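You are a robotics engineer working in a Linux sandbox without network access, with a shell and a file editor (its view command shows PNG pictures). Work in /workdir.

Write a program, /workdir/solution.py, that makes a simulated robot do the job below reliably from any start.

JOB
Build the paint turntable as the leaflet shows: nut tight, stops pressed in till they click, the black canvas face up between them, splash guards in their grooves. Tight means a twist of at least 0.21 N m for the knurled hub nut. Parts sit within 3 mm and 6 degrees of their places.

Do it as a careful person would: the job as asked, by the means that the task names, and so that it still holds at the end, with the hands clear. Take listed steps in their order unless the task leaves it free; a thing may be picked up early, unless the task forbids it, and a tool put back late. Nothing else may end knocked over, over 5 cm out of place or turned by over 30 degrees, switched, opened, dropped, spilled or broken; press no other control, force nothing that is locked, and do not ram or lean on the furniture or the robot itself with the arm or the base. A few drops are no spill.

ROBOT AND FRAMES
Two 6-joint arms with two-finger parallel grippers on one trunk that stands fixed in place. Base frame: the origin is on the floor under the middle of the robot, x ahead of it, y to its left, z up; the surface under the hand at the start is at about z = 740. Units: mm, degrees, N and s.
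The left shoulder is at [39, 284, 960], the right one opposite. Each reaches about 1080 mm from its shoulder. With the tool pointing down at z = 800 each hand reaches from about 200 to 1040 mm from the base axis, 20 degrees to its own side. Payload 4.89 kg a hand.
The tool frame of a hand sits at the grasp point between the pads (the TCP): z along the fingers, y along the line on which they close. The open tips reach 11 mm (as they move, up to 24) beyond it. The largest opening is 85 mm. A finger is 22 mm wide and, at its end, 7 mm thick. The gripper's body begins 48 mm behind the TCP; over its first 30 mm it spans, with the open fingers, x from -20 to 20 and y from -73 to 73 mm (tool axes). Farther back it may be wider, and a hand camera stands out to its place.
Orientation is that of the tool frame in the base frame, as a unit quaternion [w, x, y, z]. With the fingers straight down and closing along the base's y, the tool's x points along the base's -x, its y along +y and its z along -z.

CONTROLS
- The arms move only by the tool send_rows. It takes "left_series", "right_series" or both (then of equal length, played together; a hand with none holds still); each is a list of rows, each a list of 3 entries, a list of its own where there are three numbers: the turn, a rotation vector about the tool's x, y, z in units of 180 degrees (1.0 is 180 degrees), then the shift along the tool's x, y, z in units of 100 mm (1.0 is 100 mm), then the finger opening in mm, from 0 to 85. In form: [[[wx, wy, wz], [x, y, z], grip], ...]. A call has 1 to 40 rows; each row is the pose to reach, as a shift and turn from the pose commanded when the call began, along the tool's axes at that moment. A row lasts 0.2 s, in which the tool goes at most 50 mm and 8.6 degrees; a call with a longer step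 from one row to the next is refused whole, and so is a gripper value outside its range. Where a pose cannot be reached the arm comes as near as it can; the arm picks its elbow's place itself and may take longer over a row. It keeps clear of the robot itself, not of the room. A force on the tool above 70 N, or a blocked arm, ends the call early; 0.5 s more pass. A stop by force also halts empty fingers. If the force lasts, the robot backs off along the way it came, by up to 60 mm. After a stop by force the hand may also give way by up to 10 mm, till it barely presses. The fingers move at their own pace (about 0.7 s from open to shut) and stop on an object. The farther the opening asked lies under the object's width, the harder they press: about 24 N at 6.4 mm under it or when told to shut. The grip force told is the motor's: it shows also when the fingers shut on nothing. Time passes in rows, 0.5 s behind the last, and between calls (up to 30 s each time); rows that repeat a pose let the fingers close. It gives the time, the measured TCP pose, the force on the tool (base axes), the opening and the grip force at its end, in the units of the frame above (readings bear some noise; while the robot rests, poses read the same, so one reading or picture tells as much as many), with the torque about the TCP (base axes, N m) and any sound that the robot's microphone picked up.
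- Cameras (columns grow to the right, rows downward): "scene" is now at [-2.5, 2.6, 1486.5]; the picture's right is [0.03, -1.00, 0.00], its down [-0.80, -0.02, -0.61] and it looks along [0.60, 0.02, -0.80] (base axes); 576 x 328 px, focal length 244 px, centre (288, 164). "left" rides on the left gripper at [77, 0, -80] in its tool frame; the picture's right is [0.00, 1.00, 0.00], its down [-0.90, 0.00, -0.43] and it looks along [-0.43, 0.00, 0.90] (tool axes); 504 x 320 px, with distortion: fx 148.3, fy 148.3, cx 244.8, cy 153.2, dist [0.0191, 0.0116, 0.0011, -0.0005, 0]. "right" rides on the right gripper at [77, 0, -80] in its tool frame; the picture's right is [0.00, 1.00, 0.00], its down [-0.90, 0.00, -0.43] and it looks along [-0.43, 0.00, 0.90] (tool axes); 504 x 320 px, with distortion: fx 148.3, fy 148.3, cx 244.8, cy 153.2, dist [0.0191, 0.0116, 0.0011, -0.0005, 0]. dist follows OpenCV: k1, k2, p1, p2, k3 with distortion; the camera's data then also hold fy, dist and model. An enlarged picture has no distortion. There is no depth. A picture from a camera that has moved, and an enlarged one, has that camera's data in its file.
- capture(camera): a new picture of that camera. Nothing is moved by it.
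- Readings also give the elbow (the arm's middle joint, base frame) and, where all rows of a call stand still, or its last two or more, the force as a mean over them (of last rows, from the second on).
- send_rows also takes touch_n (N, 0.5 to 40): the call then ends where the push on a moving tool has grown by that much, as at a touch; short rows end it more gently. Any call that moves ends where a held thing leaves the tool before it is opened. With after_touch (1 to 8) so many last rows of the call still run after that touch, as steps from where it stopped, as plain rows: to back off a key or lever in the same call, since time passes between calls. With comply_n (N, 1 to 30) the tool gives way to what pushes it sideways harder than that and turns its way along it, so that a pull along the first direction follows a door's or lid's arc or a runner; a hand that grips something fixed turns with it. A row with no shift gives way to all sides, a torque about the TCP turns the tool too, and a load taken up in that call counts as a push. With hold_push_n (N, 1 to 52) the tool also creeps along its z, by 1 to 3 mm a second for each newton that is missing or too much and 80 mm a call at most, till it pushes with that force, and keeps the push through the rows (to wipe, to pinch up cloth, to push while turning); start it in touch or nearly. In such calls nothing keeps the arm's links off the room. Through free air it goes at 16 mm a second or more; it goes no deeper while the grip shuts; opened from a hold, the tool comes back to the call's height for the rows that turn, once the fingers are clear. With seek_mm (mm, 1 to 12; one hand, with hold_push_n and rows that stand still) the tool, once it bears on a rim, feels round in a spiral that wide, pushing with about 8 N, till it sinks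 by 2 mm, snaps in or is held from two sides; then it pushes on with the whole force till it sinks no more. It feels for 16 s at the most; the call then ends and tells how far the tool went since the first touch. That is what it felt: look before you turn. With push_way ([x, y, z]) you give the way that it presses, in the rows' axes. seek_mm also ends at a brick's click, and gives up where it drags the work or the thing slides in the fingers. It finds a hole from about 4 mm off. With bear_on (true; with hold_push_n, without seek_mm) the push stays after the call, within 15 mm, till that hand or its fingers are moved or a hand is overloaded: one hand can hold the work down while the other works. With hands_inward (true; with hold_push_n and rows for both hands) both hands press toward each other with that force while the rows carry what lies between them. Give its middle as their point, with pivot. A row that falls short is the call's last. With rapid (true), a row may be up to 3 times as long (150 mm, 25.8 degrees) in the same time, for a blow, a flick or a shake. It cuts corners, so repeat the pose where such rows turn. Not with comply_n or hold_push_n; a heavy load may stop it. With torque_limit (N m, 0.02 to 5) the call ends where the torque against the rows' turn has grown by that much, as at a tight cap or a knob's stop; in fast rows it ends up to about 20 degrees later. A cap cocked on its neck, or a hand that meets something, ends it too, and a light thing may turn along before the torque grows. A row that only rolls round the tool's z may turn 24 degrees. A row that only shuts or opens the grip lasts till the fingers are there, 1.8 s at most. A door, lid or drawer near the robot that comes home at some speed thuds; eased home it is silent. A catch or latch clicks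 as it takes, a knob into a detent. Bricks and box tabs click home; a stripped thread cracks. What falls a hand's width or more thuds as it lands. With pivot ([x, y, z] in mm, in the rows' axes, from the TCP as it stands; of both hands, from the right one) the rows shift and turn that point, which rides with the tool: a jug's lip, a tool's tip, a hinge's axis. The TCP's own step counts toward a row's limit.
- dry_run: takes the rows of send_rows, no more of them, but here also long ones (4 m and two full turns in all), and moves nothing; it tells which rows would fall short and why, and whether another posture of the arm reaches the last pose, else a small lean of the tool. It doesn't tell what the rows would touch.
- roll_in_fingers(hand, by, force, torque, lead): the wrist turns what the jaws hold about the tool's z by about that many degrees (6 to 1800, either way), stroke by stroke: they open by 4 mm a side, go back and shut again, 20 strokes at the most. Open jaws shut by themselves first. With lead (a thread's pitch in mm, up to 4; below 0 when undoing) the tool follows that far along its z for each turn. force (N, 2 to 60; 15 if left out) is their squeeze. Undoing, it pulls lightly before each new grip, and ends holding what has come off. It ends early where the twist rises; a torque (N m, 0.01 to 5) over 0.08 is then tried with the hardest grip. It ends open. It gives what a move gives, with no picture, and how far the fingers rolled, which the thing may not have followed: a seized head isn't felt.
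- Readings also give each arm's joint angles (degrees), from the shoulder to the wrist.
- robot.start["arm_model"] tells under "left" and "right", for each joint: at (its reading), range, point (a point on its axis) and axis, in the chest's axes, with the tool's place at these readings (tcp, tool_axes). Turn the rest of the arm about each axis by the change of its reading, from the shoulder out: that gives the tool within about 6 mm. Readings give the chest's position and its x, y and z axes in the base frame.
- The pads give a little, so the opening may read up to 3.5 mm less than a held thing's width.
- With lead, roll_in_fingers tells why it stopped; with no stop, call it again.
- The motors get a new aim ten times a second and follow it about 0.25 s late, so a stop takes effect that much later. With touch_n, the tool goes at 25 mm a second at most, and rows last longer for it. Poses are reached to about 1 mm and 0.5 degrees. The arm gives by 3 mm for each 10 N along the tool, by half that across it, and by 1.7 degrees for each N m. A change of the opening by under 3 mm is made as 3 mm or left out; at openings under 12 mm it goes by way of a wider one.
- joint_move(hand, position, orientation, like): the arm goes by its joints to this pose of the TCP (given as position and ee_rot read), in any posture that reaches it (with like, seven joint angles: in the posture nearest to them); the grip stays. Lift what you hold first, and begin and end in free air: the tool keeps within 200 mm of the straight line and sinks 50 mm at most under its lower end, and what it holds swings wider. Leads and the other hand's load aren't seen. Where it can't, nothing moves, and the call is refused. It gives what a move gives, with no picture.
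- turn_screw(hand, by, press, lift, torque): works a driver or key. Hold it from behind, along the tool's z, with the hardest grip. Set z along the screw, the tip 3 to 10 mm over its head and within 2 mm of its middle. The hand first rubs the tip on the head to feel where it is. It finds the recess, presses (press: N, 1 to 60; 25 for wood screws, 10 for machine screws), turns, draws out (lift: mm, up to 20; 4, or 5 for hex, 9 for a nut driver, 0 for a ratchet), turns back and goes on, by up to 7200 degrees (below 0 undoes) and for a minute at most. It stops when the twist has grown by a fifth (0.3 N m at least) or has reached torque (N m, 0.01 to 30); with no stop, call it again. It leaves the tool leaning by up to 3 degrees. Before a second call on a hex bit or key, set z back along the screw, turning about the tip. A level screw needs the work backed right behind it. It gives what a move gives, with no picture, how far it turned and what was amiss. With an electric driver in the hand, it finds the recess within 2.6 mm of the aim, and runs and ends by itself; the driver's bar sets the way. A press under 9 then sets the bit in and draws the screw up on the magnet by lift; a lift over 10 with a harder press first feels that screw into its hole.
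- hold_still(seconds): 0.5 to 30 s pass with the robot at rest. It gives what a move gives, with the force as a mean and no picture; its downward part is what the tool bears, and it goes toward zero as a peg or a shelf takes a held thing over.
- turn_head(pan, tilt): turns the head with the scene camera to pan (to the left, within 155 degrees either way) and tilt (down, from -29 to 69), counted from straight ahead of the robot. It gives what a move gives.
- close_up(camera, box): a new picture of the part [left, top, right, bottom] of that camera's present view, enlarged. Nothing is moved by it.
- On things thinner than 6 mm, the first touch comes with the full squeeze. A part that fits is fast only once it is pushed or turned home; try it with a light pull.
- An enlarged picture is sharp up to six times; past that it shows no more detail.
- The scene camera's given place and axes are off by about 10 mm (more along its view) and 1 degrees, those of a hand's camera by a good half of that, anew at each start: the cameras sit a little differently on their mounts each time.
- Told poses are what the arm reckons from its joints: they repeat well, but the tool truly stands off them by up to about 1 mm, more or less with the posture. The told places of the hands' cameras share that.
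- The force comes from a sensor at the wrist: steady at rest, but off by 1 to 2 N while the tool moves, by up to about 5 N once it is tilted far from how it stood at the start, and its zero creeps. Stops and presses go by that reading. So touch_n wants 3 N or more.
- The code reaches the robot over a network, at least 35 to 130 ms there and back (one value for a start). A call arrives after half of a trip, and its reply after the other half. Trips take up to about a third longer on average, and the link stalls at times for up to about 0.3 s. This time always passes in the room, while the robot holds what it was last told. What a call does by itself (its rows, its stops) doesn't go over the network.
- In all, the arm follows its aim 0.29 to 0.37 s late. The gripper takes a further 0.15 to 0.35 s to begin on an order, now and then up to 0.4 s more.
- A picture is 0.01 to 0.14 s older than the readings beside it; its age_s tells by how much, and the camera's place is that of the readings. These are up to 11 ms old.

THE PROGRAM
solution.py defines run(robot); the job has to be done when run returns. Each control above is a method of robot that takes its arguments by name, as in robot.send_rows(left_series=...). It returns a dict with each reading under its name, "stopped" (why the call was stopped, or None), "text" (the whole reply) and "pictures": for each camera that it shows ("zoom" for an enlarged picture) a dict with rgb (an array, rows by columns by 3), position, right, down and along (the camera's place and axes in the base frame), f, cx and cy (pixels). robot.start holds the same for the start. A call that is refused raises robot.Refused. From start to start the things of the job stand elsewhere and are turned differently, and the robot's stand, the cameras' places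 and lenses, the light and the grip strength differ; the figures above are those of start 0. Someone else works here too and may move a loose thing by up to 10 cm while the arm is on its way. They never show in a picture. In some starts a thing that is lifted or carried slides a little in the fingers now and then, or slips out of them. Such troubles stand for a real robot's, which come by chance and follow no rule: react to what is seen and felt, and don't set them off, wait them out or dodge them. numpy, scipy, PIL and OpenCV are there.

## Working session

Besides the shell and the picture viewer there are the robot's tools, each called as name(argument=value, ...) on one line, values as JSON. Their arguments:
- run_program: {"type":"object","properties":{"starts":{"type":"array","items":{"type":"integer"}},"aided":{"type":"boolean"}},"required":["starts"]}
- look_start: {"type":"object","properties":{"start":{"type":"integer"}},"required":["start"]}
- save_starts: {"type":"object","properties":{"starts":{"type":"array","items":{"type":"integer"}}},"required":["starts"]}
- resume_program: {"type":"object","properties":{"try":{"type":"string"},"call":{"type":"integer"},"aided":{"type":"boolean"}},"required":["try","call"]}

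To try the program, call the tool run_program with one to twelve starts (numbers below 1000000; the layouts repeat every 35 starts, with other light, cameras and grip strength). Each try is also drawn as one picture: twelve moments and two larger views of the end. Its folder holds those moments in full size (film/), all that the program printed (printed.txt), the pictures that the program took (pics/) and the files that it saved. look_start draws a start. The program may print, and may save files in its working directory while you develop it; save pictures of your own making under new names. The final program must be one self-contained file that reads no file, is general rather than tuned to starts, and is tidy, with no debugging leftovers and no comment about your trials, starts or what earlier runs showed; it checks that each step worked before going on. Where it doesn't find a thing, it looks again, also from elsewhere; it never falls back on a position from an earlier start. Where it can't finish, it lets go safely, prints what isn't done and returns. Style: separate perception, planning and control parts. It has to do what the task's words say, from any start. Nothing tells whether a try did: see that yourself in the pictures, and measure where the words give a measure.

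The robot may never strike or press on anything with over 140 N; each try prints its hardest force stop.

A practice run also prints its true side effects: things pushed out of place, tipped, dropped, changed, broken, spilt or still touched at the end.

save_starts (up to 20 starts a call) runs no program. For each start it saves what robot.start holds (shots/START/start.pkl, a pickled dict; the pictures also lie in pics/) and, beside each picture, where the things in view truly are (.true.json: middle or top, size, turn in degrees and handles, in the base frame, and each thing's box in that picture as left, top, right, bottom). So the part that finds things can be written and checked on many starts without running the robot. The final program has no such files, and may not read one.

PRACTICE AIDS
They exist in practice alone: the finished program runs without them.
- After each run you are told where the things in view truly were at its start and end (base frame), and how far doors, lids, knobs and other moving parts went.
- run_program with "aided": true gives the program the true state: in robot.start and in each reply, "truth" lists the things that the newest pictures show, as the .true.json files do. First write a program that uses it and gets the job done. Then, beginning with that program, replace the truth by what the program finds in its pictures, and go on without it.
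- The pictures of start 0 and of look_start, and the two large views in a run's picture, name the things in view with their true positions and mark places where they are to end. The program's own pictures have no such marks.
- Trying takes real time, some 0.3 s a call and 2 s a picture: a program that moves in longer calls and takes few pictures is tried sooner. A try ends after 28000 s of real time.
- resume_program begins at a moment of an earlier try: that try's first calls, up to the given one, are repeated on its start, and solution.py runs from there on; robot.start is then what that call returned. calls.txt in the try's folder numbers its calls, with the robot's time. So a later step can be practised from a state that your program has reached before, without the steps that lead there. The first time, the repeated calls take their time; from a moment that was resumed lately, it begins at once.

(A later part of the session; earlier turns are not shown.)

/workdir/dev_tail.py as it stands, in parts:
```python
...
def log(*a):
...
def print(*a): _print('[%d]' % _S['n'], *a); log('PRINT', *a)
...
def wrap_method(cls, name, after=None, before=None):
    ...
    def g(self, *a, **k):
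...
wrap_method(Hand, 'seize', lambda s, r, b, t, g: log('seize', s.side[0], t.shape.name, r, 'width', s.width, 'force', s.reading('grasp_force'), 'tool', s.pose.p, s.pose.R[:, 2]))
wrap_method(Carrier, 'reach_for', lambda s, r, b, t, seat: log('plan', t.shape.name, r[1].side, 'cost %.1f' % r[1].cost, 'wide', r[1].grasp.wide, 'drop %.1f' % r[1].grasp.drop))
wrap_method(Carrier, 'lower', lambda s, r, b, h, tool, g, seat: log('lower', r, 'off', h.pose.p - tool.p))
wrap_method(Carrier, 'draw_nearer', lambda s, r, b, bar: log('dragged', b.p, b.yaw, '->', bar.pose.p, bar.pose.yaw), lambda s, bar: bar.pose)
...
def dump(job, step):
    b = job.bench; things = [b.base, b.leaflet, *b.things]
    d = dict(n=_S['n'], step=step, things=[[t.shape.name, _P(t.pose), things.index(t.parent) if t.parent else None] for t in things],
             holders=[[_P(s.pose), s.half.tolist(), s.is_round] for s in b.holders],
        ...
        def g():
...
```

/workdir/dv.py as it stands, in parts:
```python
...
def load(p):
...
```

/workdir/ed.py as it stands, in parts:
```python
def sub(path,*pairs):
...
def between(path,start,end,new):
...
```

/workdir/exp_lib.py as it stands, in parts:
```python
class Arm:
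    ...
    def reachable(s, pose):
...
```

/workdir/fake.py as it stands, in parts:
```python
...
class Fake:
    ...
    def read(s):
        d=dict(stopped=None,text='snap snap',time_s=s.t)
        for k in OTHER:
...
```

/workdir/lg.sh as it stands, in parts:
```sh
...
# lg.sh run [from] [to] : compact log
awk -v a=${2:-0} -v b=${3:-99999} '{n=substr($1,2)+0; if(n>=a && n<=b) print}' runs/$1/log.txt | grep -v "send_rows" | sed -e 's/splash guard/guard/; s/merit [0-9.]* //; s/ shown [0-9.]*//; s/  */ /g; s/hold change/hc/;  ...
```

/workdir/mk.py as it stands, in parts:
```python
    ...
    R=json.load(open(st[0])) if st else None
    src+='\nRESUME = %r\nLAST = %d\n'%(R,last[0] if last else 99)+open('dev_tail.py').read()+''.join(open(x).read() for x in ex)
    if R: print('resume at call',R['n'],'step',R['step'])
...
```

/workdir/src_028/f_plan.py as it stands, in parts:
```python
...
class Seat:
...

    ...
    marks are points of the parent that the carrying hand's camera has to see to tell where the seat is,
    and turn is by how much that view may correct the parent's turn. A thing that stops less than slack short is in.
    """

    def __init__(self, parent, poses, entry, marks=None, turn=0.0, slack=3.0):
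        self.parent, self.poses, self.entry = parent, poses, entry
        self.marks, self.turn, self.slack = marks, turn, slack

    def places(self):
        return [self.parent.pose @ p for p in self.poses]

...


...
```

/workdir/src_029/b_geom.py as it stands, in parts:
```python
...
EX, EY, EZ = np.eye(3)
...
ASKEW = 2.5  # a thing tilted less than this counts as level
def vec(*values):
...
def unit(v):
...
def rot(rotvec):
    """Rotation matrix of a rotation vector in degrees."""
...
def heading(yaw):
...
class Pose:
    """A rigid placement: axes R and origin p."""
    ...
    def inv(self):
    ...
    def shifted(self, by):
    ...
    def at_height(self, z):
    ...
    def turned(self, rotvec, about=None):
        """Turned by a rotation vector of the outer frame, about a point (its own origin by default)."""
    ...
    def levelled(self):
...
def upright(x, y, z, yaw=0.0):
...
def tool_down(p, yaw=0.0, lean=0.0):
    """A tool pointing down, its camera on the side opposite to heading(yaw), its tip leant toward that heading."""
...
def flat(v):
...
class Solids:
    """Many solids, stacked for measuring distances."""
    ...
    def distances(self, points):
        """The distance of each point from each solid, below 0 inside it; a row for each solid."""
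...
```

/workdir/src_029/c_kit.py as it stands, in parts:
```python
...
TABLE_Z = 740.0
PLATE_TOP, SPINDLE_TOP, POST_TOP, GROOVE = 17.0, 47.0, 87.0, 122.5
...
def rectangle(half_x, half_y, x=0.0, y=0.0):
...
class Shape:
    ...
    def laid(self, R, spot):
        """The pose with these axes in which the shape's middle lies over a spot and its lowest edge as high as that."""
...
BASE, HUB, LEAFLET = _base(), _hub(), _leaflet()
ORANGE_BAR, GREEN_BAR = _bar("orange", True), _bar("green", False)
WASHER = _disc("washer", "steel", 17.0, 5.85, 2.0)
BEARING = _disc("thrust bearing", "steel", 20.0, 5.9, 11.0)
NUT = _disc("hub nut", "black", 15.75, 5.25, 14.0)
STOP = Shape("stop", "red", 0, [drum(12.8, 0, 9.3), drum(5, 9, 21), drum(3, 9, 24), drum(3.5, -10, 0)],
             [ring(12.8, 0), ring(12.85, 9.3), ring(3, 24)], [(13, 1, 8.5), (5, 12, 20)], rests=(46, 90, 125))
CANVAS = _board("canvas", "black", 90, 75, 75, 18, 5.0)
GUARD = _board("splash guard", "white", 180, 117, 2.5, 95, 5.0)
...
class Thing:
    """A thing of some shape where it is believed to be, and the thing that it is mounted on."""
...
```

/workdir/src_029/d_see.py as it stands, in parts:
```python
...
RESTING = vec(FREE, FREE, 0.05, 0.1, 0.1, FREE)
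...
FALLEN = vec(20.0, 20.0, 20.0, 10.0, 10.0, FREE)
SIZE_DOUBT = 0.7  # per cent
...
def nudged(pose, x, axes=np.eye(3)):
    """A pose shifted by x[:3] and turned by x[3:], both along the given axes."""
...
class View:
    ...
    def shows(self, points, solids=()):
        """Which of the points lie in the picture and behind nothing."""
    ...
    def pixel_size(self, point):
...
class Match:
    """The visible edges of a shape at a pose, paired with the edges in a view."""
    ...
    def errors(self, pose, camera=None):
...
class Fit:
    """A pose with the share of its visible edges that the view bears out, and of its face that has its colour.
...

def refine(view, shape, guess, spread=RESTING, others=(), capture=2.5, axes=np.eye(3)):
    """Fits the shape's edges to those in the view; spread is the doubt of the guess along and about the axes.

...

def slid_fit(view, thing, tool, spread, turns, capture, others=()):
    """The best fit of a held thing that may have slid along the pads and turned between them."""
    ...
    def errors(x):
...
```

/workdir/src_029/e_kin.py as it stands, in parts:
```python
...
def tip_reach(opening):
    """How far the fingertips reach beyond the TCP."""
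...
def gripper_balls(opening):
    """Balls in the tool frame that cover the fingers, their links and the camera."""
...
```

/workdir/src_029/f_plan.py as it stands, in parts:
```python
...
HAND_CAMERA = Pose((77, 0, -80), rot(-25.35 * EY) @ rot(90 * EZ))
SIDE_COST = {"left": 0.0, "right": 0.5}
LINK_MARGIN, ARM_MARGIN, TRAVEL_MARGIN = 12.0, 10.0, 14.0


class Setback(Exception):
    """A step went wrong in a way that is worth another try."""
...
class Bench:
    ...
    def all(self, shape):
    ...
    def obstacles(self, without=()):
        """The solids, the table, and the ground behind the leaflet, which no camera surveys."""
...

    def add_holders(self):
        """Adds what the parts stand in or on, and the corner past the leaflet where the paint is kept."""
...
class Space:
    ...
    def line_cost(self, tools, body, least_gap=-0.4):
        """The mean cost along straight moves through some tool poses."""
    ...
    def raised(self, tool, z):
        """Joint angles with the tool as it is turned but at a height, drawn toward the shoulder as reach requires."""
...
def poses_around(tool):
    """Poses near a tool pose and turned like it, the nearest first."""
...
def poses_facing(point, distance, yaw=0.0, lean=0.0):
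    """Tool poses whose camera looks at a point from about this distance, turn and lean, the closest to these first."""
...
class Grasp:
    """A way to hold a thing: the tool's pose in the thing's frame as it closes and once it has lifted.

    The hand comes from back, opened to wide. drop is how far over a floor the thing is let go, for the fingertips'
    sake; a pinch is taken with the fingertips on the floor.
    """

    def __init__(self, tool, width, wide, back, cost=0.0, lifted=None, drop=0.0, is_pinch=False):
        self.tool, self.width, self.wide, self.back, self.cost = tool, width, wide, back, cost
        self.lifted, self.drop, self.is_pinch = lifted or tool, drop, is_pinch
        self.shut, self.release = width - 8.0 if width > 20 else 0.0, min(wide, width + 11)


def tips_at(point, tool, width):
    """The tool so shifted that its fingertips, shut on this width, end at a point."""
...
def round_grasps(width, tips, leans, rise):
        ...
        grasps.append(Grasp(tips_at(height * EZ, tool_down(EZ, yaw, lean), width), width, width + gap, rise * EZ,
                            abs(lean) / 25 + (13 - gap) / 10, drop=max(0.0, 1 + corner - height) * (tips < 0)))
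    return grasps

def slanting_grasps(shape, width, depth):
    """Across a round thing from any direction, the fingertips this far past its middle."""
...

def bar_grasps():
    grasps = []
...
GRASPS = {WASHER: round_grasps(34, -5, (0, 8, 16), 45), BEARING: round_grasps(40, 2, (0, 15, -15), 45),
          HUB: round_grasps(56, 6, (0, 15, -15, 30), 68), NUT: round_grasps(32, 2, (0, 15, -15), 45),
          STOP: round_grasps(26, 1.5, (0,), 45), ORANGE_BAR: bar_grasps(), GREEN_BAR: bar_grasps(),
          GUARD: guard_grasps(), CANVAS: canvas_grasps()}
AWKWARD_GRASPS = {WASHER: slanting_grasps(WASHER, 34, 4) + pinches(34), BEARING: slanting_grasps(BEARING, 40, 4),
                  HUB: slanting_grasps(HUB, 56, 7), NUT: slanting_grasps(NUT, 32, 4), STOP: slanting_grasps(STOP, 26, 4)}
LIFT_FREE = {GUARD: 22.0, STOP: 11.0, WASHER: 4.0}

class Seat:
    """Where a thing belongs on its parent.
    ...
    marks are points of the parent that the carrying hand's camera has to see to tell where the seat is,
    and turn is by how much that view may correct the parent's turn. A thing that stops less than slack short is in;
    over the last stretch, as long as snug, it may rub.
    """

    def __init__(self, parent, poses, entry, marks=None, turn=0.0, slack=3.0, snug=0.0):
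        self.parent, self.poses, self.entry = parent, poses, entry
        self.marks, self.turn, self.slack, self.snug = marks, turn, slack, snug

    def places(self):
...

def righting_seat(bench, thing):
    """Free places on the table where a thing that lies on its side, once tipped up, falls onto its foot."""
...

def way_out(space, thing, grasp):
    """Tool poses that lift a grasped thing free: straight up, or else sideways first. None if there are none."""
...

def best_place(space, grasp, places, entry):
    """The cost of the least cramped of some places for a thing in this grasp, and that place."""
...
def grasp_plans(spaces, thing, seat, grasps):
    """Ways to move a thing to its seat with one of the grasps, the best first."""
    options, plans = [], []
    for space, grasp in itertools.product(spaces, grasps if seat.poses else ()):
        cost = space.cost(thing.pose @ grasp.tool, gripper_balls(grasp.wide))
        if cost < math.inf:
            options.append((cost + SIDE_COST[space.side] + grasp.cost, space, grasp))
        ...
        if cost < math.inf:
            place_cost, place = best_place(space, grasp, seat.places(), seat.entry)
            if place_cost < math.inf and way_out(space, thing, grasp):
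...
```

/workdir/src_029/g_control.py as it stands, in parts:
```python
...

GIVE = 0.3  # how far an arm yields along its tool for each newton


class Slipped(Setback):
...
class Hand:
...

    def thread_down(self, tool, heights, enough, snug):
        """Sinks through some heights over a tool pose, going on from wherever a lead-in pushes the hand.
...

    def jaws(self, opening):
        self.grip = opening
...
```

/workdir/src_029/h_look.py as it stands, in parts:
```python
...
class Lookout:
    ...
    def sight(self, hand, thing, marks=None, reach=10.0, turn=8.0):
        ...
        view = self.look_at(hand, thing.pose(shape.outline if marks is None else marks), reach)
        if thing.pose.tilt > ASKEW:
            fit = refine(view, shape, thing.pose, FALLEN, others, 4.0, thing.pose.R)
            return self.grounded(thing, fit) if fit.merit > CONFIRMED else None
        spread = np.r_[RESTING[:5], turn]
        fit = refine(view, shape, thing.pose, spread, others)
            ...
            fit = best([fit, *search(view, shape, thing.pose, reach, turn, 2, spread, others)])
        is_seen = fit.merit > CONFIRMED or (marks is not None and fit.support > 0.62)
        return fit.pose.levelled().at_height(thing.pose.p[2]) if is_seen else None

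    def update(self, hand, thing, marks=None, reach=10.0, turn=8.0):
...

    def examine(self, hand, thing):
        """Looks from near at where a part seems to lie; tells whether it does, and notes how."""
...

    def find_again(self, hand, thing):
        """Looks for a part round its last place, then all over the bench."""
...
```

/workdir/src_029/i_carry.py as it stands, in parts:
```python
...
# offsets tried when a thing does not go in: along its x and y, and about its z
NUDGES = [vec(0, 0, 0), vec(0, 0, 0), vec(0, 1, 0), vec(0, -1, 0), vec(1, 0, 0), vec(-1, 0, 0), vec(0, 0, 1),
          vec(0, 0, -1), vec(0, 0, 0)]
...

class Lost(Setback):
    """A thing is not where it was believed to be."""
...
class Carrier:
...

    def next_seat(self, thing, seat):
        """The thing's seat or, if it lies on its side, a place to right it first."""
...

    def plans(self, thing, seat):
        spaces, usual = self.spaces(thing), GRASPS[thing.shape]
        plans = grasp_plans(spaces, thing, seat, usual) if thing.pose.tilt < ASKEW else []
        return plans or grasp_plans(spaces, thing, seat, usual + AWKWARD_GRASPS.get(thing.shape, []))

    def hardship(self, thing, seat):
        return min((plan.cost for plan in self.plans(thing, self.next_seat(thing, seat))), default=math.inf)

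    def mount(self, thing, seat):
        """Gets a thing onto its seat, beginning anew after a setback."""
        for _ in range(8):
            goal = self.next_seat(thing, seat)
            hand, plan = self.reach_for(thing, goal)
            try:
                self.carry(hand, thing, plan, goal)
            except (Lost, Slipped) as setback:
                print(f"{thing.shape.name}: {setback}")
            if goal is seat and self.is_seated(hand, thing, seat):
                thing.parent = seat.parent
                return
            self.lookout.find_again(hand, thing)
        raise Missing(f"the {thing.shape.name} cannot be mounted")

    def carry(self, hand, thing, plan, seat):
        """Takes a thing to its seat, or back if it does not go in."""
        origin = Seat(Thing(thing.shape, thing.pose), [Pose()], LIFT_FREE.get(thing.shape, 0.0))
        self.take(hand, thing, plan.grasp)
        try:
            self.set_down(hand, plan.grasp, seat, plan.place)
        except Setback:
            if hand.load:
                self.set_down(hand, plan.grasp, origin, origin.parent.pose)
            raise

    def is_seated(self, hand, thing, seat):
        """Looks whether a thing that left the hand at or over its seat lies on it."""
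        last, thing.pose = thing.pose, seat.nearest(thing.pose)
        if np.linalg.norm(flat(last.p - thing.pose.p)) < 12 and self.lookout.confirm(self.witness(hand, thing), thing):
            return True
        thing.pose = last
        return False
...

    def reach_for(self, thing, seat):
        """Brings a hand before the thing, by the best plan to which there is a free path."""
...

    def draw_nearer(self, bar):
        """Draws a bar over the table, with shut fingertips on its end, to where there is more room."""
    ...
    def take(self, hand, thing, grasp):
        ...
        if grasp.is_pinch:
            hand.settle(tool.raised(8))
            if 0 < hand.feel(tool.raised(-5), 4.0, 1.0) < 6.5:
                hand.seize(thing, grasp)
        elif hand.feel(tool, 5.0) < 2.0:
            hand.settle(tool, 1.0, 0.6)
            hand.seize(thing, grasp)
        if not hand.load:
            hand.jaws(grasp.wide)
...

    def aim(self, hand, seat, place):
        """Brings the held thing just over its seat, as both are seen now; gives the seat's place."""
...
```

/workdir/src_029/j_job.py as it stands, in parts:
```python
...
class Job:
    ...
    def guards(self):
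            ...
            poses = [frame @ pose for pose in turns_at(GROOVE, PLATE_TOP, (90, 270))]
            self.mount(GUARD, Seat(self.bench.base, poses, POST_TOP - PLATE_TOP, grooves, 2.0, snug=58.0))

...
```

View /workdir/v/a.png

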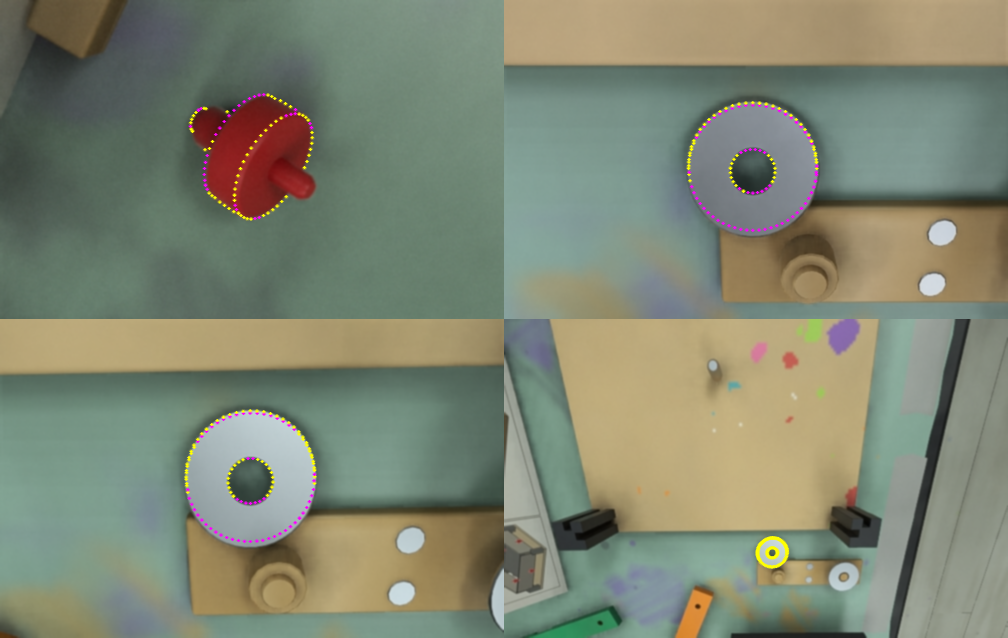

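```bash
cd /workdir; cat > /tmp/e3.py <<'EOF'
exec(open('ed.py').read())
between('src/d_see.py','def refine(view','def slid_fit','''def refine(view, shape, guess, spread=RESTING, others=(), capture=2.5, axes=np.eye(3), second=None):
    """Fits the shape's edges to those in one view or two; spread is the doubt of the guess along and about the axes.

    A seventh unknown slides the shape along the line of sight, as blur and glare change how large it looks.
    Of two views, the one that bears the pose out less gives the fit.
    """
    if not shape.period:
        spread = np.where(np.abs(np.r_[0, 0, 0, guess.R[:, 2] @ axes]) > 0.9, 0.01, spread)
    points, sight_lines = guess(shape.edges[::3, :3]), {}
    for v in filter(None, (view, second)):
        seen = v.shows(points, others)
        sight_lines[v] = points[seen if seen.any() else ...].mean(axis=0) - v.camera.p
    x, spread = np.zeros(7), np.r_[spread, SIZE_DOUBT]

    def apparent(v, x):
        return nudged(guess, x[:6], axes).shifted(x[6] / 100 * sight_lines[v])

    def equations(v, share):
        pose = apparent(v, x)
        pixel = v.pixel_size(pose.p)
        width = min(max(share * capture / pixel, 0.4 / pixel, 1.2), 14.0)
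        match = Match(v, shape, pose, others, width)
        error = match.errors(pose)
        J = np.array([match.errors(apparent(v, x + 0.01 * e)) - error for e in np.eye(7)]).T / 0.01
        weight = match.weights * min(1.0, 30 / max(match.count, 1)) / (0.3 * width) ** 2
        return J, error, weight, np.full(match.count, 0.6 * max(width, 1 / pixel))

    for share in (1.0, 0.7, 0.45, 0.3, 0.15, 0.0, 0.0):
        J, error, weight, scale = map(np.concatenate, zip(*(equations(v, share) for v in sight_lines)))
        step = np.zeros(7)
        for _ in range(4):
            w = weight / (1 + ((error + J @ step) / scale) ** 2) ** 2
            step = -np.linalg.solve(J.T @ (w[:, None] * J) + np.diag(spread ** -2), J.T @ (w * error) + x / spread ** 2)
        x += step
    fits = (Fit(v, shape, nudged(guess, x[:6], axes), others, apparent(v, x)) for v in sight_lines)
    return min(fits, key=lambda fit: fit.merit)


''')
sub('src/h_look.py',
'''        if thing.pose.tilt > ASKEW:
            fit = refine(view, shape, thing.pose, FALLEN, others, 4.0, thing.pose.R)
            return self.grounded(thing, fit) if fit.merit > CONFIRMED else None
''','',
'''        is_seen = fit.merit > CONFIRMED or (marks is not None and fit.support > 0.62)
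        return fit.pose.levelled().at_height(thing.pose.p[2]) if is_seen else None
''','''        if fit.merit > CONFIRMED or (marks is not None and fit.support > 0.62):
            return (fit.pose if thing.pose.tilt > ASKEW else fit.pose.levelled()).at_height(thing.pose.p[2])
        return None
''')
between('src/h_look.py','    def examine(self','    def find_again','''    def near_views(self, hand, thing):
        """Views of a part from near, each from well aside of the one before, for as long as there are any."""
        middle, rim = thing.pose(thing.shape.middle), thing.pose(thing.shape.outline)
        tools = poses_facing(middle, 160 + thing.shape.radius, 0, 12)
        while True:
            try:
                self.rig.move_to_see(hand, tools, rim + EZ, [thing])
            except NoWay:
                return
            view = self.look_at(hand, rim, 20)
            yield view
            tools = [t for t in tools if unit(middle - t(HAND_CAMERA.p)) @ unit(middle - view.camera.p) < 0.87]

    def examine(self, hand, thing):
        """Looks from two sides at where a part seems to lie; tells whether it does, and notes how."""
        shape, others = thing.shape, self.bench.solids([thing])
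        views = list(itertools.islice(self.near_views(hand, thing), 2))
        poses = next(filter(None, (self.resting_poses(v, thing, thing.pose(shape.middle), 35) for v in views)), [])
        if len(views) == 2 and shape not in (GUARD, CANVAS):
            fit = best(refine(views[0], shape, pose, FALLEN, others, 5.0, pose.R, views[1]) for pose in poses[:8])
            if fit and fit.merit > CONFIRMED:
                poses = [self.bench.settled(thing, fit.pose)]
        if poses and self.is_vacant(shape, poses[0], thing):
            thing.pose = poses[0]
            return True
        return False

''')
sub('src/f_plan.py',
'''    def add_holders(self):''',
'''    def settled(self, thing, pose):
        """A measured pose laid flat on the top that it nearly lies on, or else just kept out of the table."""
        solids = self.obstacles([thing])
        tops = [s.pose.p[2] + s.half[2] for s, gap in zip(solids, Solids(solids).distances(pose.p[None])) if gap < 3]
        floor = min(tops, key=lambda top: abs(top - pose.p[2]), default=math.inf)
        if abs(floor - pose.p[2]) < 3 and pose.tilt < max(ASKEW, 90 / thing.shape.radius):
            return pose.levelled().at_height(floor)
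        return pose.raised(max(0.0, TABLE_Z - pose(thing.shape.edges[:, :3])[:, 2].min()))

    def add_holders(self):''',
'''    The hand comes from back, opened to wide. drop is how far over a floor the thing is let go, for the fingertips'
    sake; a pinch is taken with the fingertips on the floor.
    """

    def __init__(self, tool, width, wide, back, cost=0.0, lifted=None, drop=0.0, is_pinch=False):
        self.tool, self.width, self.wide, self.back, self.cost = tool, width, wide, back, cost
        self.lifted, self.drop, self.is_pinch = lifted or tool, drop, is_pinch
        self.shut, self.release = width - 8.0 if width > 20 else 0.0, min(wide, width + 11)
''','''    The hand comes from back, opened to wide. A pinch is taken with the fingertips on the floor.
    """

    def __init__(self, tool, width, wide, back, cost=0.0, lifted=None, is_pinch=False):
        self.tool, self.width, self.wide, self.back, self.cost = tool, width, wide, back, cost
        self.lifted, self.is_pinch = lifted or tool, is_pinch
        self.shut, self.release = width - 8.0 if width > 20 else 0.0, min(wide, width + 11)


def drop_height(shape, place, tool, width):
    """How far over its place a thing is let go, so that the fingertips of this tool pose keep off what bears it."""
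    tips = tool([(*c, tip_reach(width)) for c in rectangle(11, width / 2 + 7)])
    foot = place.p[2] if place.tilt < ASKEW else place(shape.edges[:, :3])[:, 2].min()
    return 0.0 if shape is CANVAS else max(0.0, foot + 1 - tips[:, 2].min())
''',
'''                            abs(lean) / 25 + (13 - gap) / 10, drop=max(0.0, 1 + corner - height) * (tips < 0)))''',
'''                            abs(lean) / 25 + (13 - gap) / 10))''')
between('src/f_plan.py','def slanting_grasps','def bar_grasps','''def slanting_grasps(shape, width, reaches):
    """Across a round thing from any direction; reaches are where the fingertips end, aside of its middle and past it."""
    grasps = []
    for yaw, lean in itertools.product(range(0, 360, 15), range(-135, 136, 15)):
        tool = tool_down(EZ, yaw, lean)
        grasps += [Grasp(tips_at(shape.middle + tool.R @ vec(aside, 0, past), tool, width), width, width + gap,
                         -45 * tool.R[:, 2], 0.3 + abs(lean) / 40 + (13 - gap) / 10 + abs(aside) / 30 + (4 - past) / 4)
                   for aside, past in reaches for gap in (13, 7)]
    return grasps


def pinches(width):
    return [Grasp(tips_at(0.2 * EZ + aside * heading(yaw), tool_down(EZ, yaw), width), width, width + 8, 35 * EZ,
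                  1.0 + abs(aside) / 30, is_pinch=True) for yaw in range(0, 360, 15) for aside in (0, 6, -6)]


''')
between('src/f_plan.py','AWKWARD_GRASPS =','LIFT_FREE','''AWKWARD_GRASPS = {WASHER: slanting_grasps(WASHER, 34, [(x, z) for x in (0, 6, -6) for z in (4, 2.5)]) + pinches(34),
                  BEARING: slanting_grasps(BEARING, 40, [(0, 4), (6, 3), (-6, 3)]),
                  HUB: slanting_grasps(HUB, 56, [(0, 7)]), NUT: slanting_grasps(NUT, 32, [(0, 4), (6, 3), (-6, 3)]),
                  STOP: slanting_grasps(STOP, 26, [(0, 4)])}
''')
between('src/f_plan.py','def righting_seat','def way_out','''def table_seat(bench, thing, tilts):
    """Free places on the table for a thing that lies askew, tipped up to some tilts."""
    shape, pose, solids = thing.shape, thing.pose, Solids(bench.solids([thing]))
    spots = [spot for spot in bench.spots if np.linalg.norm(flat(spot - pose.p)) > 30 or pose.tilt not in tilts]
    spots = [spot for spot in spots if solids.distances(spot[None] + 5 * EZ).min() > shape.radius + 12]
    hinge = unit(np.cross(EZ, pose.R[:, 2]))
    poses = [shape.laid(rot(yaw * EZ) @ rot((tilt - pose.tilt) * hinge) @ pose.R, spot)
             for spot in spots for tilt in tilts for yaw in range(0, 360, 30)]
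    return Seat(Thing(shape, Pose()), poses, 6.0, slack=6.0)


def next_seats(bench, thing, seat):
    """Where to take a thing next, the best first: to its seat, to where it is tipped up, or only to more room."""
    tilt = thing.pose.tilt
    if tilt < ON_SIDE:
        yield seat
    if tilt > (ON_SIDE if thing.shape is STOP else ASKEW):
        yield table_seat(bench, thing, [46] if thing.shape is STOP else [t for t in (0, 22, 44) if t < tilt - 2])
    if tilt > ASKEW:
        yield table_seat(bench, thing, [tilt])


''')
between('src/f_plan.py','def best_place','Plan = ','''def best_place(space, shape, grasp, places, entry):
    """The cost of the least cramped of some places for a thing in this grasp, and that place."""
    shut, options = gripper_balls(grasp.width), [(math.inf, 0)]
    tools = [place @ grasp.lifted for place in places]
    drops = [drop_height(shape, place, tool, grasp.width) for place, tool in zip(places, tools)]
    rough = [space.cost(tool.raised(drop), shut) if drop < entry + 3 else math.inf for tool, drop in zip(tools, drops)]
    for k in (k for k in np.argsort(rough)[:3] if rough[k] < math.inf):
        tool = tools[k].raised(drops[k])
        options.append((space.line_cost([tool, tools[k].raised(entry + 12)], shut)
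                        + 0.5 * space.line_cost([tool, tool.shifted(places[k].R @ grasp.back)],
                                                gripper_balls(grasp.release)), k))
    cost, k = min(options)
    return cost, places[k]


''')
sub('src/f_plan.py','best_place(space, grasp, seat.places()','best_place(space, thing.shape, grasp, seat.places()',
'''    options, plans = [], []
    for space, grasp in itertools.product(spaces, grasps if seat.poses else ()):
''','''    options, plans = [], []
    grasps = [g for g in grasps if seat.poses and (thing.pose.R[2] @ g.tool.R[:, 2] < -0.6 or thing.shape is CANVAS)]
    for space, grasp in itertools.product(spaces, grasps):
''',
'LINK_MARGIN, ARM_MARGIN, TRAVEL_MARGIN = 12.0, 10.0, 14.0\n','LINK_MARGIN, ARM_MARGIN, TRAVEL_MARGIN = 12.0, 10.0, 14.0\nON_SIDE = 60.0  # a thing tilted more than this has to be tipped up before it can be mounted\n',
'''    and turn is by how much that view may correct the parent's turn. A thing that stops less than slack short is in;
    over the last stretch, as long as snug, it may rub.
    """

    def __init__(self, parent, poses, entry, marks=None, turn=0.0, slack=3.0, snug=0.0):
        self.parent, self.poses, self.entry = parent, poses, entry
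        self.marks, self.turn, self.slack, self.snug = marks, turn, slack, snug
''','''    and turn is by how much that view may correct the parent's turn. A thing that stops less than slack short is in.
    A snug seat has no lead-in, so the way into it is found by feel, and the thing may rub in it.
    """

    def __init__(self, parent, poses, entry, marks=None, turn=0.0, slack=3.0, is_snug=False):
        self.parent, self.poses, self.entry = parent, poses, entry
        self.marks, self.turn, self.slack, self.is_snug = marks, turn, slack, is_snug
''')
sub('src/j_job.py','snug=58.0','is_snug=True')
between('src/g_control.py','    def thread_down','    def jaws','''    def thread_down(self, tool, heights, enough, force):
        """Sinks through some heights over a tool pose, going on from wherever a lead-in pushes the hand.

        Tells whether it got down to the height that is enough.
        """
        floor, height = tool.p[2], math.inf
        for _ in range(10):
            touched = self.play([tool.at_height(floor + h) for h in heights if h < height - 0.5], touch_n=force)
            tool, last, height = self.pose, height, self.pose.p[2] - floor
            if not touched or height < enough or height > last - 0.6:
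                break
        return height < enough

    def load_at(self, *poses):
        """Moves through some poses and rests; gives the upward force and the tipping torques, in N at a lever."""
        self.play([*poses, poses[-1], poses[-1], poses[-1]])
        return np.r_[self.reading("force")[2], np.array(self.reading("torque")[:2]) * 1000 / LEVER]

    def find_entry(self, tools):
        """Dips a little past each tool pose in turn; gives the first at which the held thing bears on no rim."""
        free, depths = self.load_at(tools[0].raised(3)), np.arange(-1.0, 5.1)
        for tool in tools:
            way = [self.pose.at_height(tool.p[2] + 3.5), tool.raised(3.5), tool.raised(3)] if tool is not tools[0] else []
            for k, depth in enumerate(depths):
                if np.linalg.norm(self.load_at(*way, tool.raised(-depth)) - free) > LIGHT_TOUCH:
                    depths = depths[k:] if tool is tools[0] else depths
                    break
                way = []
            else:
                return tool
        return None

''')
sub('src/g_control.py','''for each newton
''','''for each newton
LEVER, LIGHT_TOUCH = 110.0, 1.0
''')
between('src/i_carry.py','NUDGES =','class Lost','''NUDGES = [vec(0, 0, 0), vec(0, 0, 1), vec(0, 0, -1), vec(0, 1, 0), vec(0, -1, 0), vec(1, 0, 0), vec(-1, 0, 0),
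          vec(0, 0, 0)]
# offsets along a thing's x and y at which a snug seat is felt for, the likeliest first
PROBES = sorted(itertools.product((0, 1, -1, 2, -2), (0, 1.1, -1.1, 2.2, -2.2)), key=lambda o: math.hypot(1.4 * o[0], o[1]))[:21]
CRAMPED = 4.5


''')
between('src/i_carry.py','    def next_seat','    def is_seated','''    def plans(self, thing, seat):
        """Where the thing goes next on the way to its seat, and the ways to get it there, the best first."""
        spaces, usual = self.spaces(thing), GRASPS[thing.shape]
        for goal in next_seats(self.bench, thing, seat):
            plans = grasp_plans(spaces, thing, goal, usual) if thing.pose.tilt < ASKEW else []
            plans = plans or grasp_plans(spaces, thing, goal, usual + AWKWARD_GRASPS.get(thing.shape, []))
            if plans:
                return goal, plans
        return seat, []

    def hardship(self, thing, seat):
        return min((plan.cost for plan in self.plans(thing, seat)[1]), default=math.inf)

    def mount(self, thing, seat):
        """Gets a thing onto its seat, beginning anew after a setback."""
        missed = []
        for _ in range(10):
            hand, goal, plan = self.reach_for(thing, seat, missed)
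            try:
                self.carry(hand, thing, plan, goal)
            except Lost as setback:
                missed.append(thing.pose @ plan.grasp.tool)
                print(f"{thing.shape.name}: {setback}")
            except Slipped as setback:
                print(f"{thing.shape.name}: {setback}")
            if goal is seat and self.is_seated(hand, thing, seat):
                thing.parent = seat.parent
                return
            self.lookout.find_again(hand, thing)
        raise Missing(f"the {thing.shape.name} cannot be mounted")

    def carry(self, hand, thing, plan, seat):
        """Takes a thing to its seat, or back if it does not go in."""
        turns = turns_at(0, 0, range(0, 360, thing.shape.period or 15))
        origin = Seat(Thing(thing.shape, thing.pose), turns, LIFT_FREE.get(thing.shape, 0.0) + 6, slack=6.0)
        self.take(hand, thing, plan.grasp)
        try:
            self.set_down(hand, plan.grasp, seat, plan.place)
        except Setback:
            if hand.load:
                self.set_down(hand, plan.grasp, origin, origin.parent.pose)
            raise

''')
between('src/i_carry.py','    def reach_for','    def draw_nearer','''    def reach_for(self, thing, seat, missed):
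        """Brings a hand before the thing, by the best plan that has a free path and has not missed it before."""
        def misses(plan):
            return sum(np.all(tool.gap(thing.pose @ plan.grasp.tool) < vec(4, 10)) for tool in missed)

        for _ in range(3 if thing.shape in (ORANGE_BAR, GREEN_BAR) else 0):
            if self.hardship(thing, seat) < CRAMPED:
                break
            self.draw_nearer(thing)
        goal, plans = self.plans(thing, seat)
        for plan in sorted(plans, key=lambda plan: plan.cost + 2 * misses(plan)):
            hand = self.rig.hands[plan.side]
            try:
                self.rig.give_room(hand)
                hand.grip = plan.grasp.wide
                self.rig.travel(hand, thing.pose @ plan.grasp.tool.shifted(plan.grasp.back))
                return hand, goal, plan
            except NoWay:
                continue
        raise Cramped(f"no hand can get at the {thing.shape.name}")

''')
sub('src/i_carry.py','''            hand.settle(tool.raised(8))
            if 0 < hand.feel(tool.raised(-5), 4.0, 1.0) < 6.5:
                hand.seize(thing, grasp)
''','''            hand.settle(tool.raised(8))
            short = hand.feel(tool.raised(-5), 4.0, 1.0)
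            if not short:
                hand.settle(tool)
            if short < 6.5:
                hand.seize(thing, grasp)
''')
between('src/i_carry.py','    def aim(self',None,'''    def reachable(self, hand, seat, place):
        """The seat's place as planned or, if the thing sits so in the fingers that this is out of reach, another."""
        space, shape = self.rig.space_alone(hand), hand.load.shape

        def cost(pose):
            tool = pose @ hand.hold.inv()
            way = [tool.raised(drop_height(shape, pose, tool, hand.width)), tool.raised(seat.entry + 12)]
            return space.line_cost(way, gripper_balls(round(hand.width)), -3.0)

        place = seat.nearest(place)
        return place if cost(place) < math.inf else next(iter(cheapest(seat.places(), cost)), place)

    def aim(self, hand, seat, place):
        """Brings the held thing just over its seat, as both are seen now; gives the seat's place."""
        def over_seat(clearance):
            return self.reachable(hand, seat, place).raised(seat.entry + clearance) @ hand.hold.inv()

        self.rig.give_room(hand)
        for _ in range(3):
            if seat.marks is None:
                break
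            marks = seat.parent.pose(seat.marks)
            self.rig.move_to_see(hand, poses_around(over_seat(22)), marks + 0.5 * EZ)
            if self.lookout.update(hand, seat.parent, seat.marks, turn=seat.turn):
                break
            self.lookout.find_base(hand)
        else:
            raise Setback(f"the {seat.parent.shape.name} is not to be seen")
        for _ in range(2):
            self.rig.travel(hand, over_seat(12 if seat.marks is None else 6))
            self.lookout.measure_load(hand)
            if hand.pose.gap(over_seat(6))[1] < 4:
                break
            hand.go(hand.pose.raised(15), step=12)
        return self.reachable(hand, seat, place)

    def set_down(self, hand, grasp, seat, place):
        """Lowers the held thing onto its seat, lets go and draws back."""
        thing = hand.load
        for nudge in NUDGES:
            place = self.aim(hand, seat, place)
            aimed = place @ upright(*nudge[:2], 0, nudge[2] * min(1.5, 50 / thing.shape.radius))
            if self.lower(hand, aimed, seat):
                hand.let_go(grasp.release)
                thing.pose = place
                hand.go(hand.pose.shifted(place.R @ grasp.back), step=14)
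                return
            hand.go(aimed.raised(seat.entry + 12) @ hand.hold.inv(), step=12)
        raise Setback(f"the {thing.shape.name} does not go onto its seat")

    def lower(self, hand, place, seat):
        """Lowers the held thing, slowly where it enters its seat and where it lands; tells whether it got there."""
        tool, start = place @ hand.hold.inv(), seat.entry + 1.5
        drop = drop_height(hand.load.shape, place, tool, hand.width)
        hand.settle(tool.raised(max(seat.entry, drop) + 3))
        if seat.is_snug:
            found = hand.find_entry([tool.shifted(place.R @ vec(*offset, seat.entry)) for offset in PROBES])
            if not found:
                return False
            tool, start = found.at_height(tool.p[2]), seat.entry - 7
        heights, end = [max(start, drop)], drop or -2.5
        while heights[-1] > end:
            heights.append(max(end, heights[-1] - (4.5 if 8 < heights[-1] < seat.entry - 7 else 1.5)))
        return hand.thread_down(tool, heights, drop + seat.slack, 7.0 if seat.is_snug else 3.5)


''')
sub('dev_tail.py',"""wrap_method(Carrier, 'reach_for', lambda s, r, b, t, seat: log('plan', t.shape.name, r[1].side, 'cost %.1f' % r[1].cost, 'wide', r[1].grasp.wide, 'drop %.1f' % r[1].grasp.drop))
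wrap_method(Carrier, 'lower', lambda s, r, b, h, tool, g, seat: log('lower', r, 'off', h.pose.p - tool.p))""",
"""wrap_method(Carrier, 'reach_for', lambda s, r, b, t, seat, m: log('plan', t.shape.name, r[2].side, 'cost %.1f' % r[2].cost, 'wide', r[2].grasp.wide, 'pinch' * r[2].grasp.is_pinch, '' if r[1] is seat else 'VIA tilt %.0f' % r[2].place.tilt))
wrap_method(Carrier, 'lower', lambda s, r, b, h, place, seat: log('lower', r, 'off', h.load.pose.p - place.p))
wrap_method(Hand, 'find_entry', lambda s, r, b, tools: log('entry at probe', r and (tools.index(r), PROBES[tools.index(r)])))
wrap_method(Hand, 'load_at', lambda s, r, b, *p: log('   load_at', r, s.reading('force'), s.reading('torque'), 'z %.1f' % p[-1].p[2], 'off', s.pose.p - p[-1].p))""",
"things.index(t.parent) if t.parent else None","things.index(t.parent) if t.parent in things else None")
EOF
python3 /tmp/e3.py && python3 mk.py; sed -i 's/grep -v "send_rows"/grep -v "send_rows\\|load_at"/' lg.sh; sed -i "s/stopped=None,text/left_torque=[0,0,0],right_torque=[0,0,0],stopped=None,text/" fake.py
cat > t32.py <<'EOF'
src=open('t31.py').read().rsplit('\nif __name__',1)[0]; exec(src)
# two-view fit on the leaning washers, far + near view
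for run,n1,n2 in (('029_start37',51,49),('029_start44',63,61),('029_start40',259,257),('029_start40',60,58),('029_start40',89,87),('029_start40',139,137),('029_start40',116,114),('029_start40',209,207),('029_start40',235,233)):
    j,thing,v,c=rest_case(run,n1); v2=rest_case(run,n2)[2]; sh=thing.shape; t0=time.time()
    fit=best(refine(v,sh,p,FALLEN,j.bench.solids([thing]),5.0,p.R,v2) for p in un(c['result'])[:8])
    p=j.bench.settled(thing,fit.pose); T_=[t for t in c['truth'] if sh.name.split()[-1] in t['name'] and 'centre' in t]; t=min(T_,key=lambda t:np.linalg.norm(p.p-t['centre']))
    print(sh.name,'merit %.2f'%fit.merit,fit.pose(sh.middle),'tilt %.1f'%fit.pose.tilt,'->',p(sh.middle),round(p.tilt),t['centre'],t['tilt'],'base %.0f'%np.degrees(np.arccos(unit(p.p-v.camera.p)@unit(p.p-v2.camera.p))))
    thing.pose=p
    if p.tilt>3:
        seat=Seat(j.bench.base,turns_at(0,PLATE_TOP),30); t0=time.time()
        goal,plans=j.carrier.plans(thing,seat); print('   ',goal is seat,len(plans),'%.0fs'%(time.time()-t0))
        for q in plans[:3]: print('    ',q.side,'%.1f'%q.cost,q.grasp.wide,(p@q.grasp.tool).R[:,2],(p@q.grasp.tool)((0,0,tip_reach(q.grasp.width))),q.place.p,round(q.place.tilt))
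EOF
python3 t32.py
```

```text
washer merit 0.95 [817.06 -15.16 744.68] tilt 15.7 -> [817.06 -15.16 745.37] 16 [817.0, -16.0, 745.0] 13 base 7
    True 16 7s
     left 3.9 47 [ 0.01 -0.   -1.  ] [811.11 -15.17 741.3 ] [653.73 -59.92 757.  ] 0
     left 4.1 47 [ 0.01 -0.   -1.  ] [811.09 -15.16 742.8 ] [653.73 -59.92 757.  ] 0
     right 4.4 47 [ 0.01 -0.   -1.  ] [811.11 -15.17 741.3 ] [653.73 -59.92 757.  ] 0
washer merit 0.92 [869.18 -57.06 743.21] tilt 14.6 -> [869.18 -57.06 745.05] 15 [867.0, -58.0, 745.0] 13 base 3
    True 16 6s
     left 4.6 47 [ 0.25  0.03 -0.97] [875.42 -58.57 744.05] [ 706.25 -109.45  757.  ] 0
     right 4.6 47 [-0.01  0.03 -1.  ] [863.15 -56.98 741.11] [ 706.25 -109.45  757.  ] 0
     right 4.7 47 [-0.01  0.03 -1.  ] [863.16 -57.02 742.61] [ 706.25 -109.45  757.  ] 0
stop merit 0.62 [475.28 -95.03 751.38] tilt 124.9 -> [475.28 -95.03 753.52] 125 [476.0, -97.0, 752.0] 126 base 18
    False 16 4s
     left 4.4 39 [ 0.08 -0.17 -0.98] [475.62 -95.72 749.59] [399.57 -48.08 756.18] 125
     left 4.5 39 [-0.1  -0.19 -0.98] [474.88 -95.79 749.61] [399.57 -48.08 756.18] 125
     left 4.8 39 [ 0.08 -0.17 -0.98] [475.62 -95.72 749.59] [405.16 -52.88 756.18] 125
washer merit 0.94 [893.04 -51.75 757.87] tilt 1.0 -> [893.04 -51.73 758.95] 0 [891.0, -52.0, 759.0] 0 base 1
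thrust bearing merit 0.93 [397.73 -44.7  743.71] tilt 3.2 -> [398.03 -44.64 745.45] 0 [397.0, -45.0, 745.0] 0 base 2
orange cross arm merit 0.78 [986.8   75.38 743.08] tilt 0.2 -> [986.8   75.39 743.5 ] 0 [987.0, 76.0, 747.0] 0 base 0
hub merit 0.78 [511.17 -72.92 751.58] tilt 0.1 -> [511.19 -72.91 751.8 ] 0 [511.0, -72.0, 768.0] 0 base 1
hub nut merit 0.84 [301.27 -72.95 747.49] tilt 1.5 -> [301.4  -72.82 746.95] 0 [302.0, -73.0, 747.0] 0 base 9
stop merit 0.86 [496.19  35.1  760.55] tilt 0.6 -> [496.24  35.11 758.65] 0 [497.0, 35.0, 761.0] 0 base 0
```

```bash
cd /workdir; cat > x_exp2.py <<'EOF'

_D = dict(mode=None, calls=0, guard=0)
_sd = Carrier.set_down
def _sd3(self, hand, grasp, seat, place):
    mode, _D['mode'] = _D['mode'], None; thing = hand.load; b = self.bench
    if mode:
        if mode == 'lean':
            hand.go(hand.pose.shifted(vec(-19, -7, -20)))
        else:
            S = Solids(b.solids([thing])); P = np.array([b.base.pose.p + vec(x, y, 5) for x in range(-260, 261, 20) for y in range(-100, 101, 20)])
            d = S.distances(P).min(axis=0); P = P[d > min(45, d.max() - 3)]; p = P[np.argmin(np.linalg.norm(P - thing.pose.p, axis=1))]
            goal = Pose(p + (25 if mode == 'flat' else 40) * EZ, thing.pose.R)
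            self.rig.travel(hand, goal.raised(30) @ hand.hold.inv())
            hand.go((goal if mode == 'flat' else goal.turned(-35 * hand.pose.R[:, 1])) @ hand.hold.inv())
        log('DROP', mode, thing.shape.name, thing.pose.p); hand.let_go(grasp.release); hand.go(hand.pose.raised(25))
        raise Slipped('dropped')
    return _sd(self, hand, grasp, seat, place)
Carrier.set_down = _sd3
_lw = Carrier.lower
def _lw3(self, hand, place, seat):
    if _D.get('err'): place = place @ upright(*_D.pop('err'))
    return _lw(self, hand, place, seat)
Carrier.lower = _lw3
def _exp(job):
    b = job.bench
    def attempt(f, *a):
        try: _pf(job, 'exp', lambda: f(*a))
        except (Missing, Setback) as e:
            print('FAILED', repr(e))
            if job.left.load or job.right.load: raise
    _mt = job.mount
    def mount(shape, seat):
        if shape is GUARD: _D['err'] = [(0, 0, 0, 0), (0, 2, 0, 0), (1.5, 0, 0, 0), (0, 0, 0, 0.5)][job.mounted(GUARD)]; log('ERR', _D['err'])
        _mt(shape, seat)
    job.mount = mount
    for mode, z in (('flat', PLATE_TOP), ('lean', PLATE_TOP + 2)):
        _D['mode'] = mode; w = job.loose(WASHER); attempt(job.on_spindle, WASHER, turns_at(0, z)); w.parent = b.base
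    dump(job, 2)
    s = job.loose(STOP); _D['mode'] = 'tumble'
    attempt(job.carrier.mount, s, Seat(Thing(STOP, s.pose), turns_at(0, 0), 10))
    dump(job, 13)
    attempt(job.guards)
_pf = Job.perform
Job.steps = lambda job: [('survey', job.survey), ('exp', lambda: (dump(job, 1), _exp(job)))]
Job.perform = lambda job, name, step: step()
EOF
python3 fake.py 0 > f1.txt & python3 fake.py 17; wait; cat f1.txt; python3 mk.py x_exp2.py; rm -rf src_029; cp -r src src_030
```

```text
17 23+3 21+3 26+2 23+20 64+7 21+2 21+2 27+1 88+9 33+8 77+13 24+1 192+9 | total 646+79
0 23+3 22+3 21+2 34+3 24+2 29+3 20+2 27+1 85+9 34+8 79+11 25+1 195+9 | total 625+58
```

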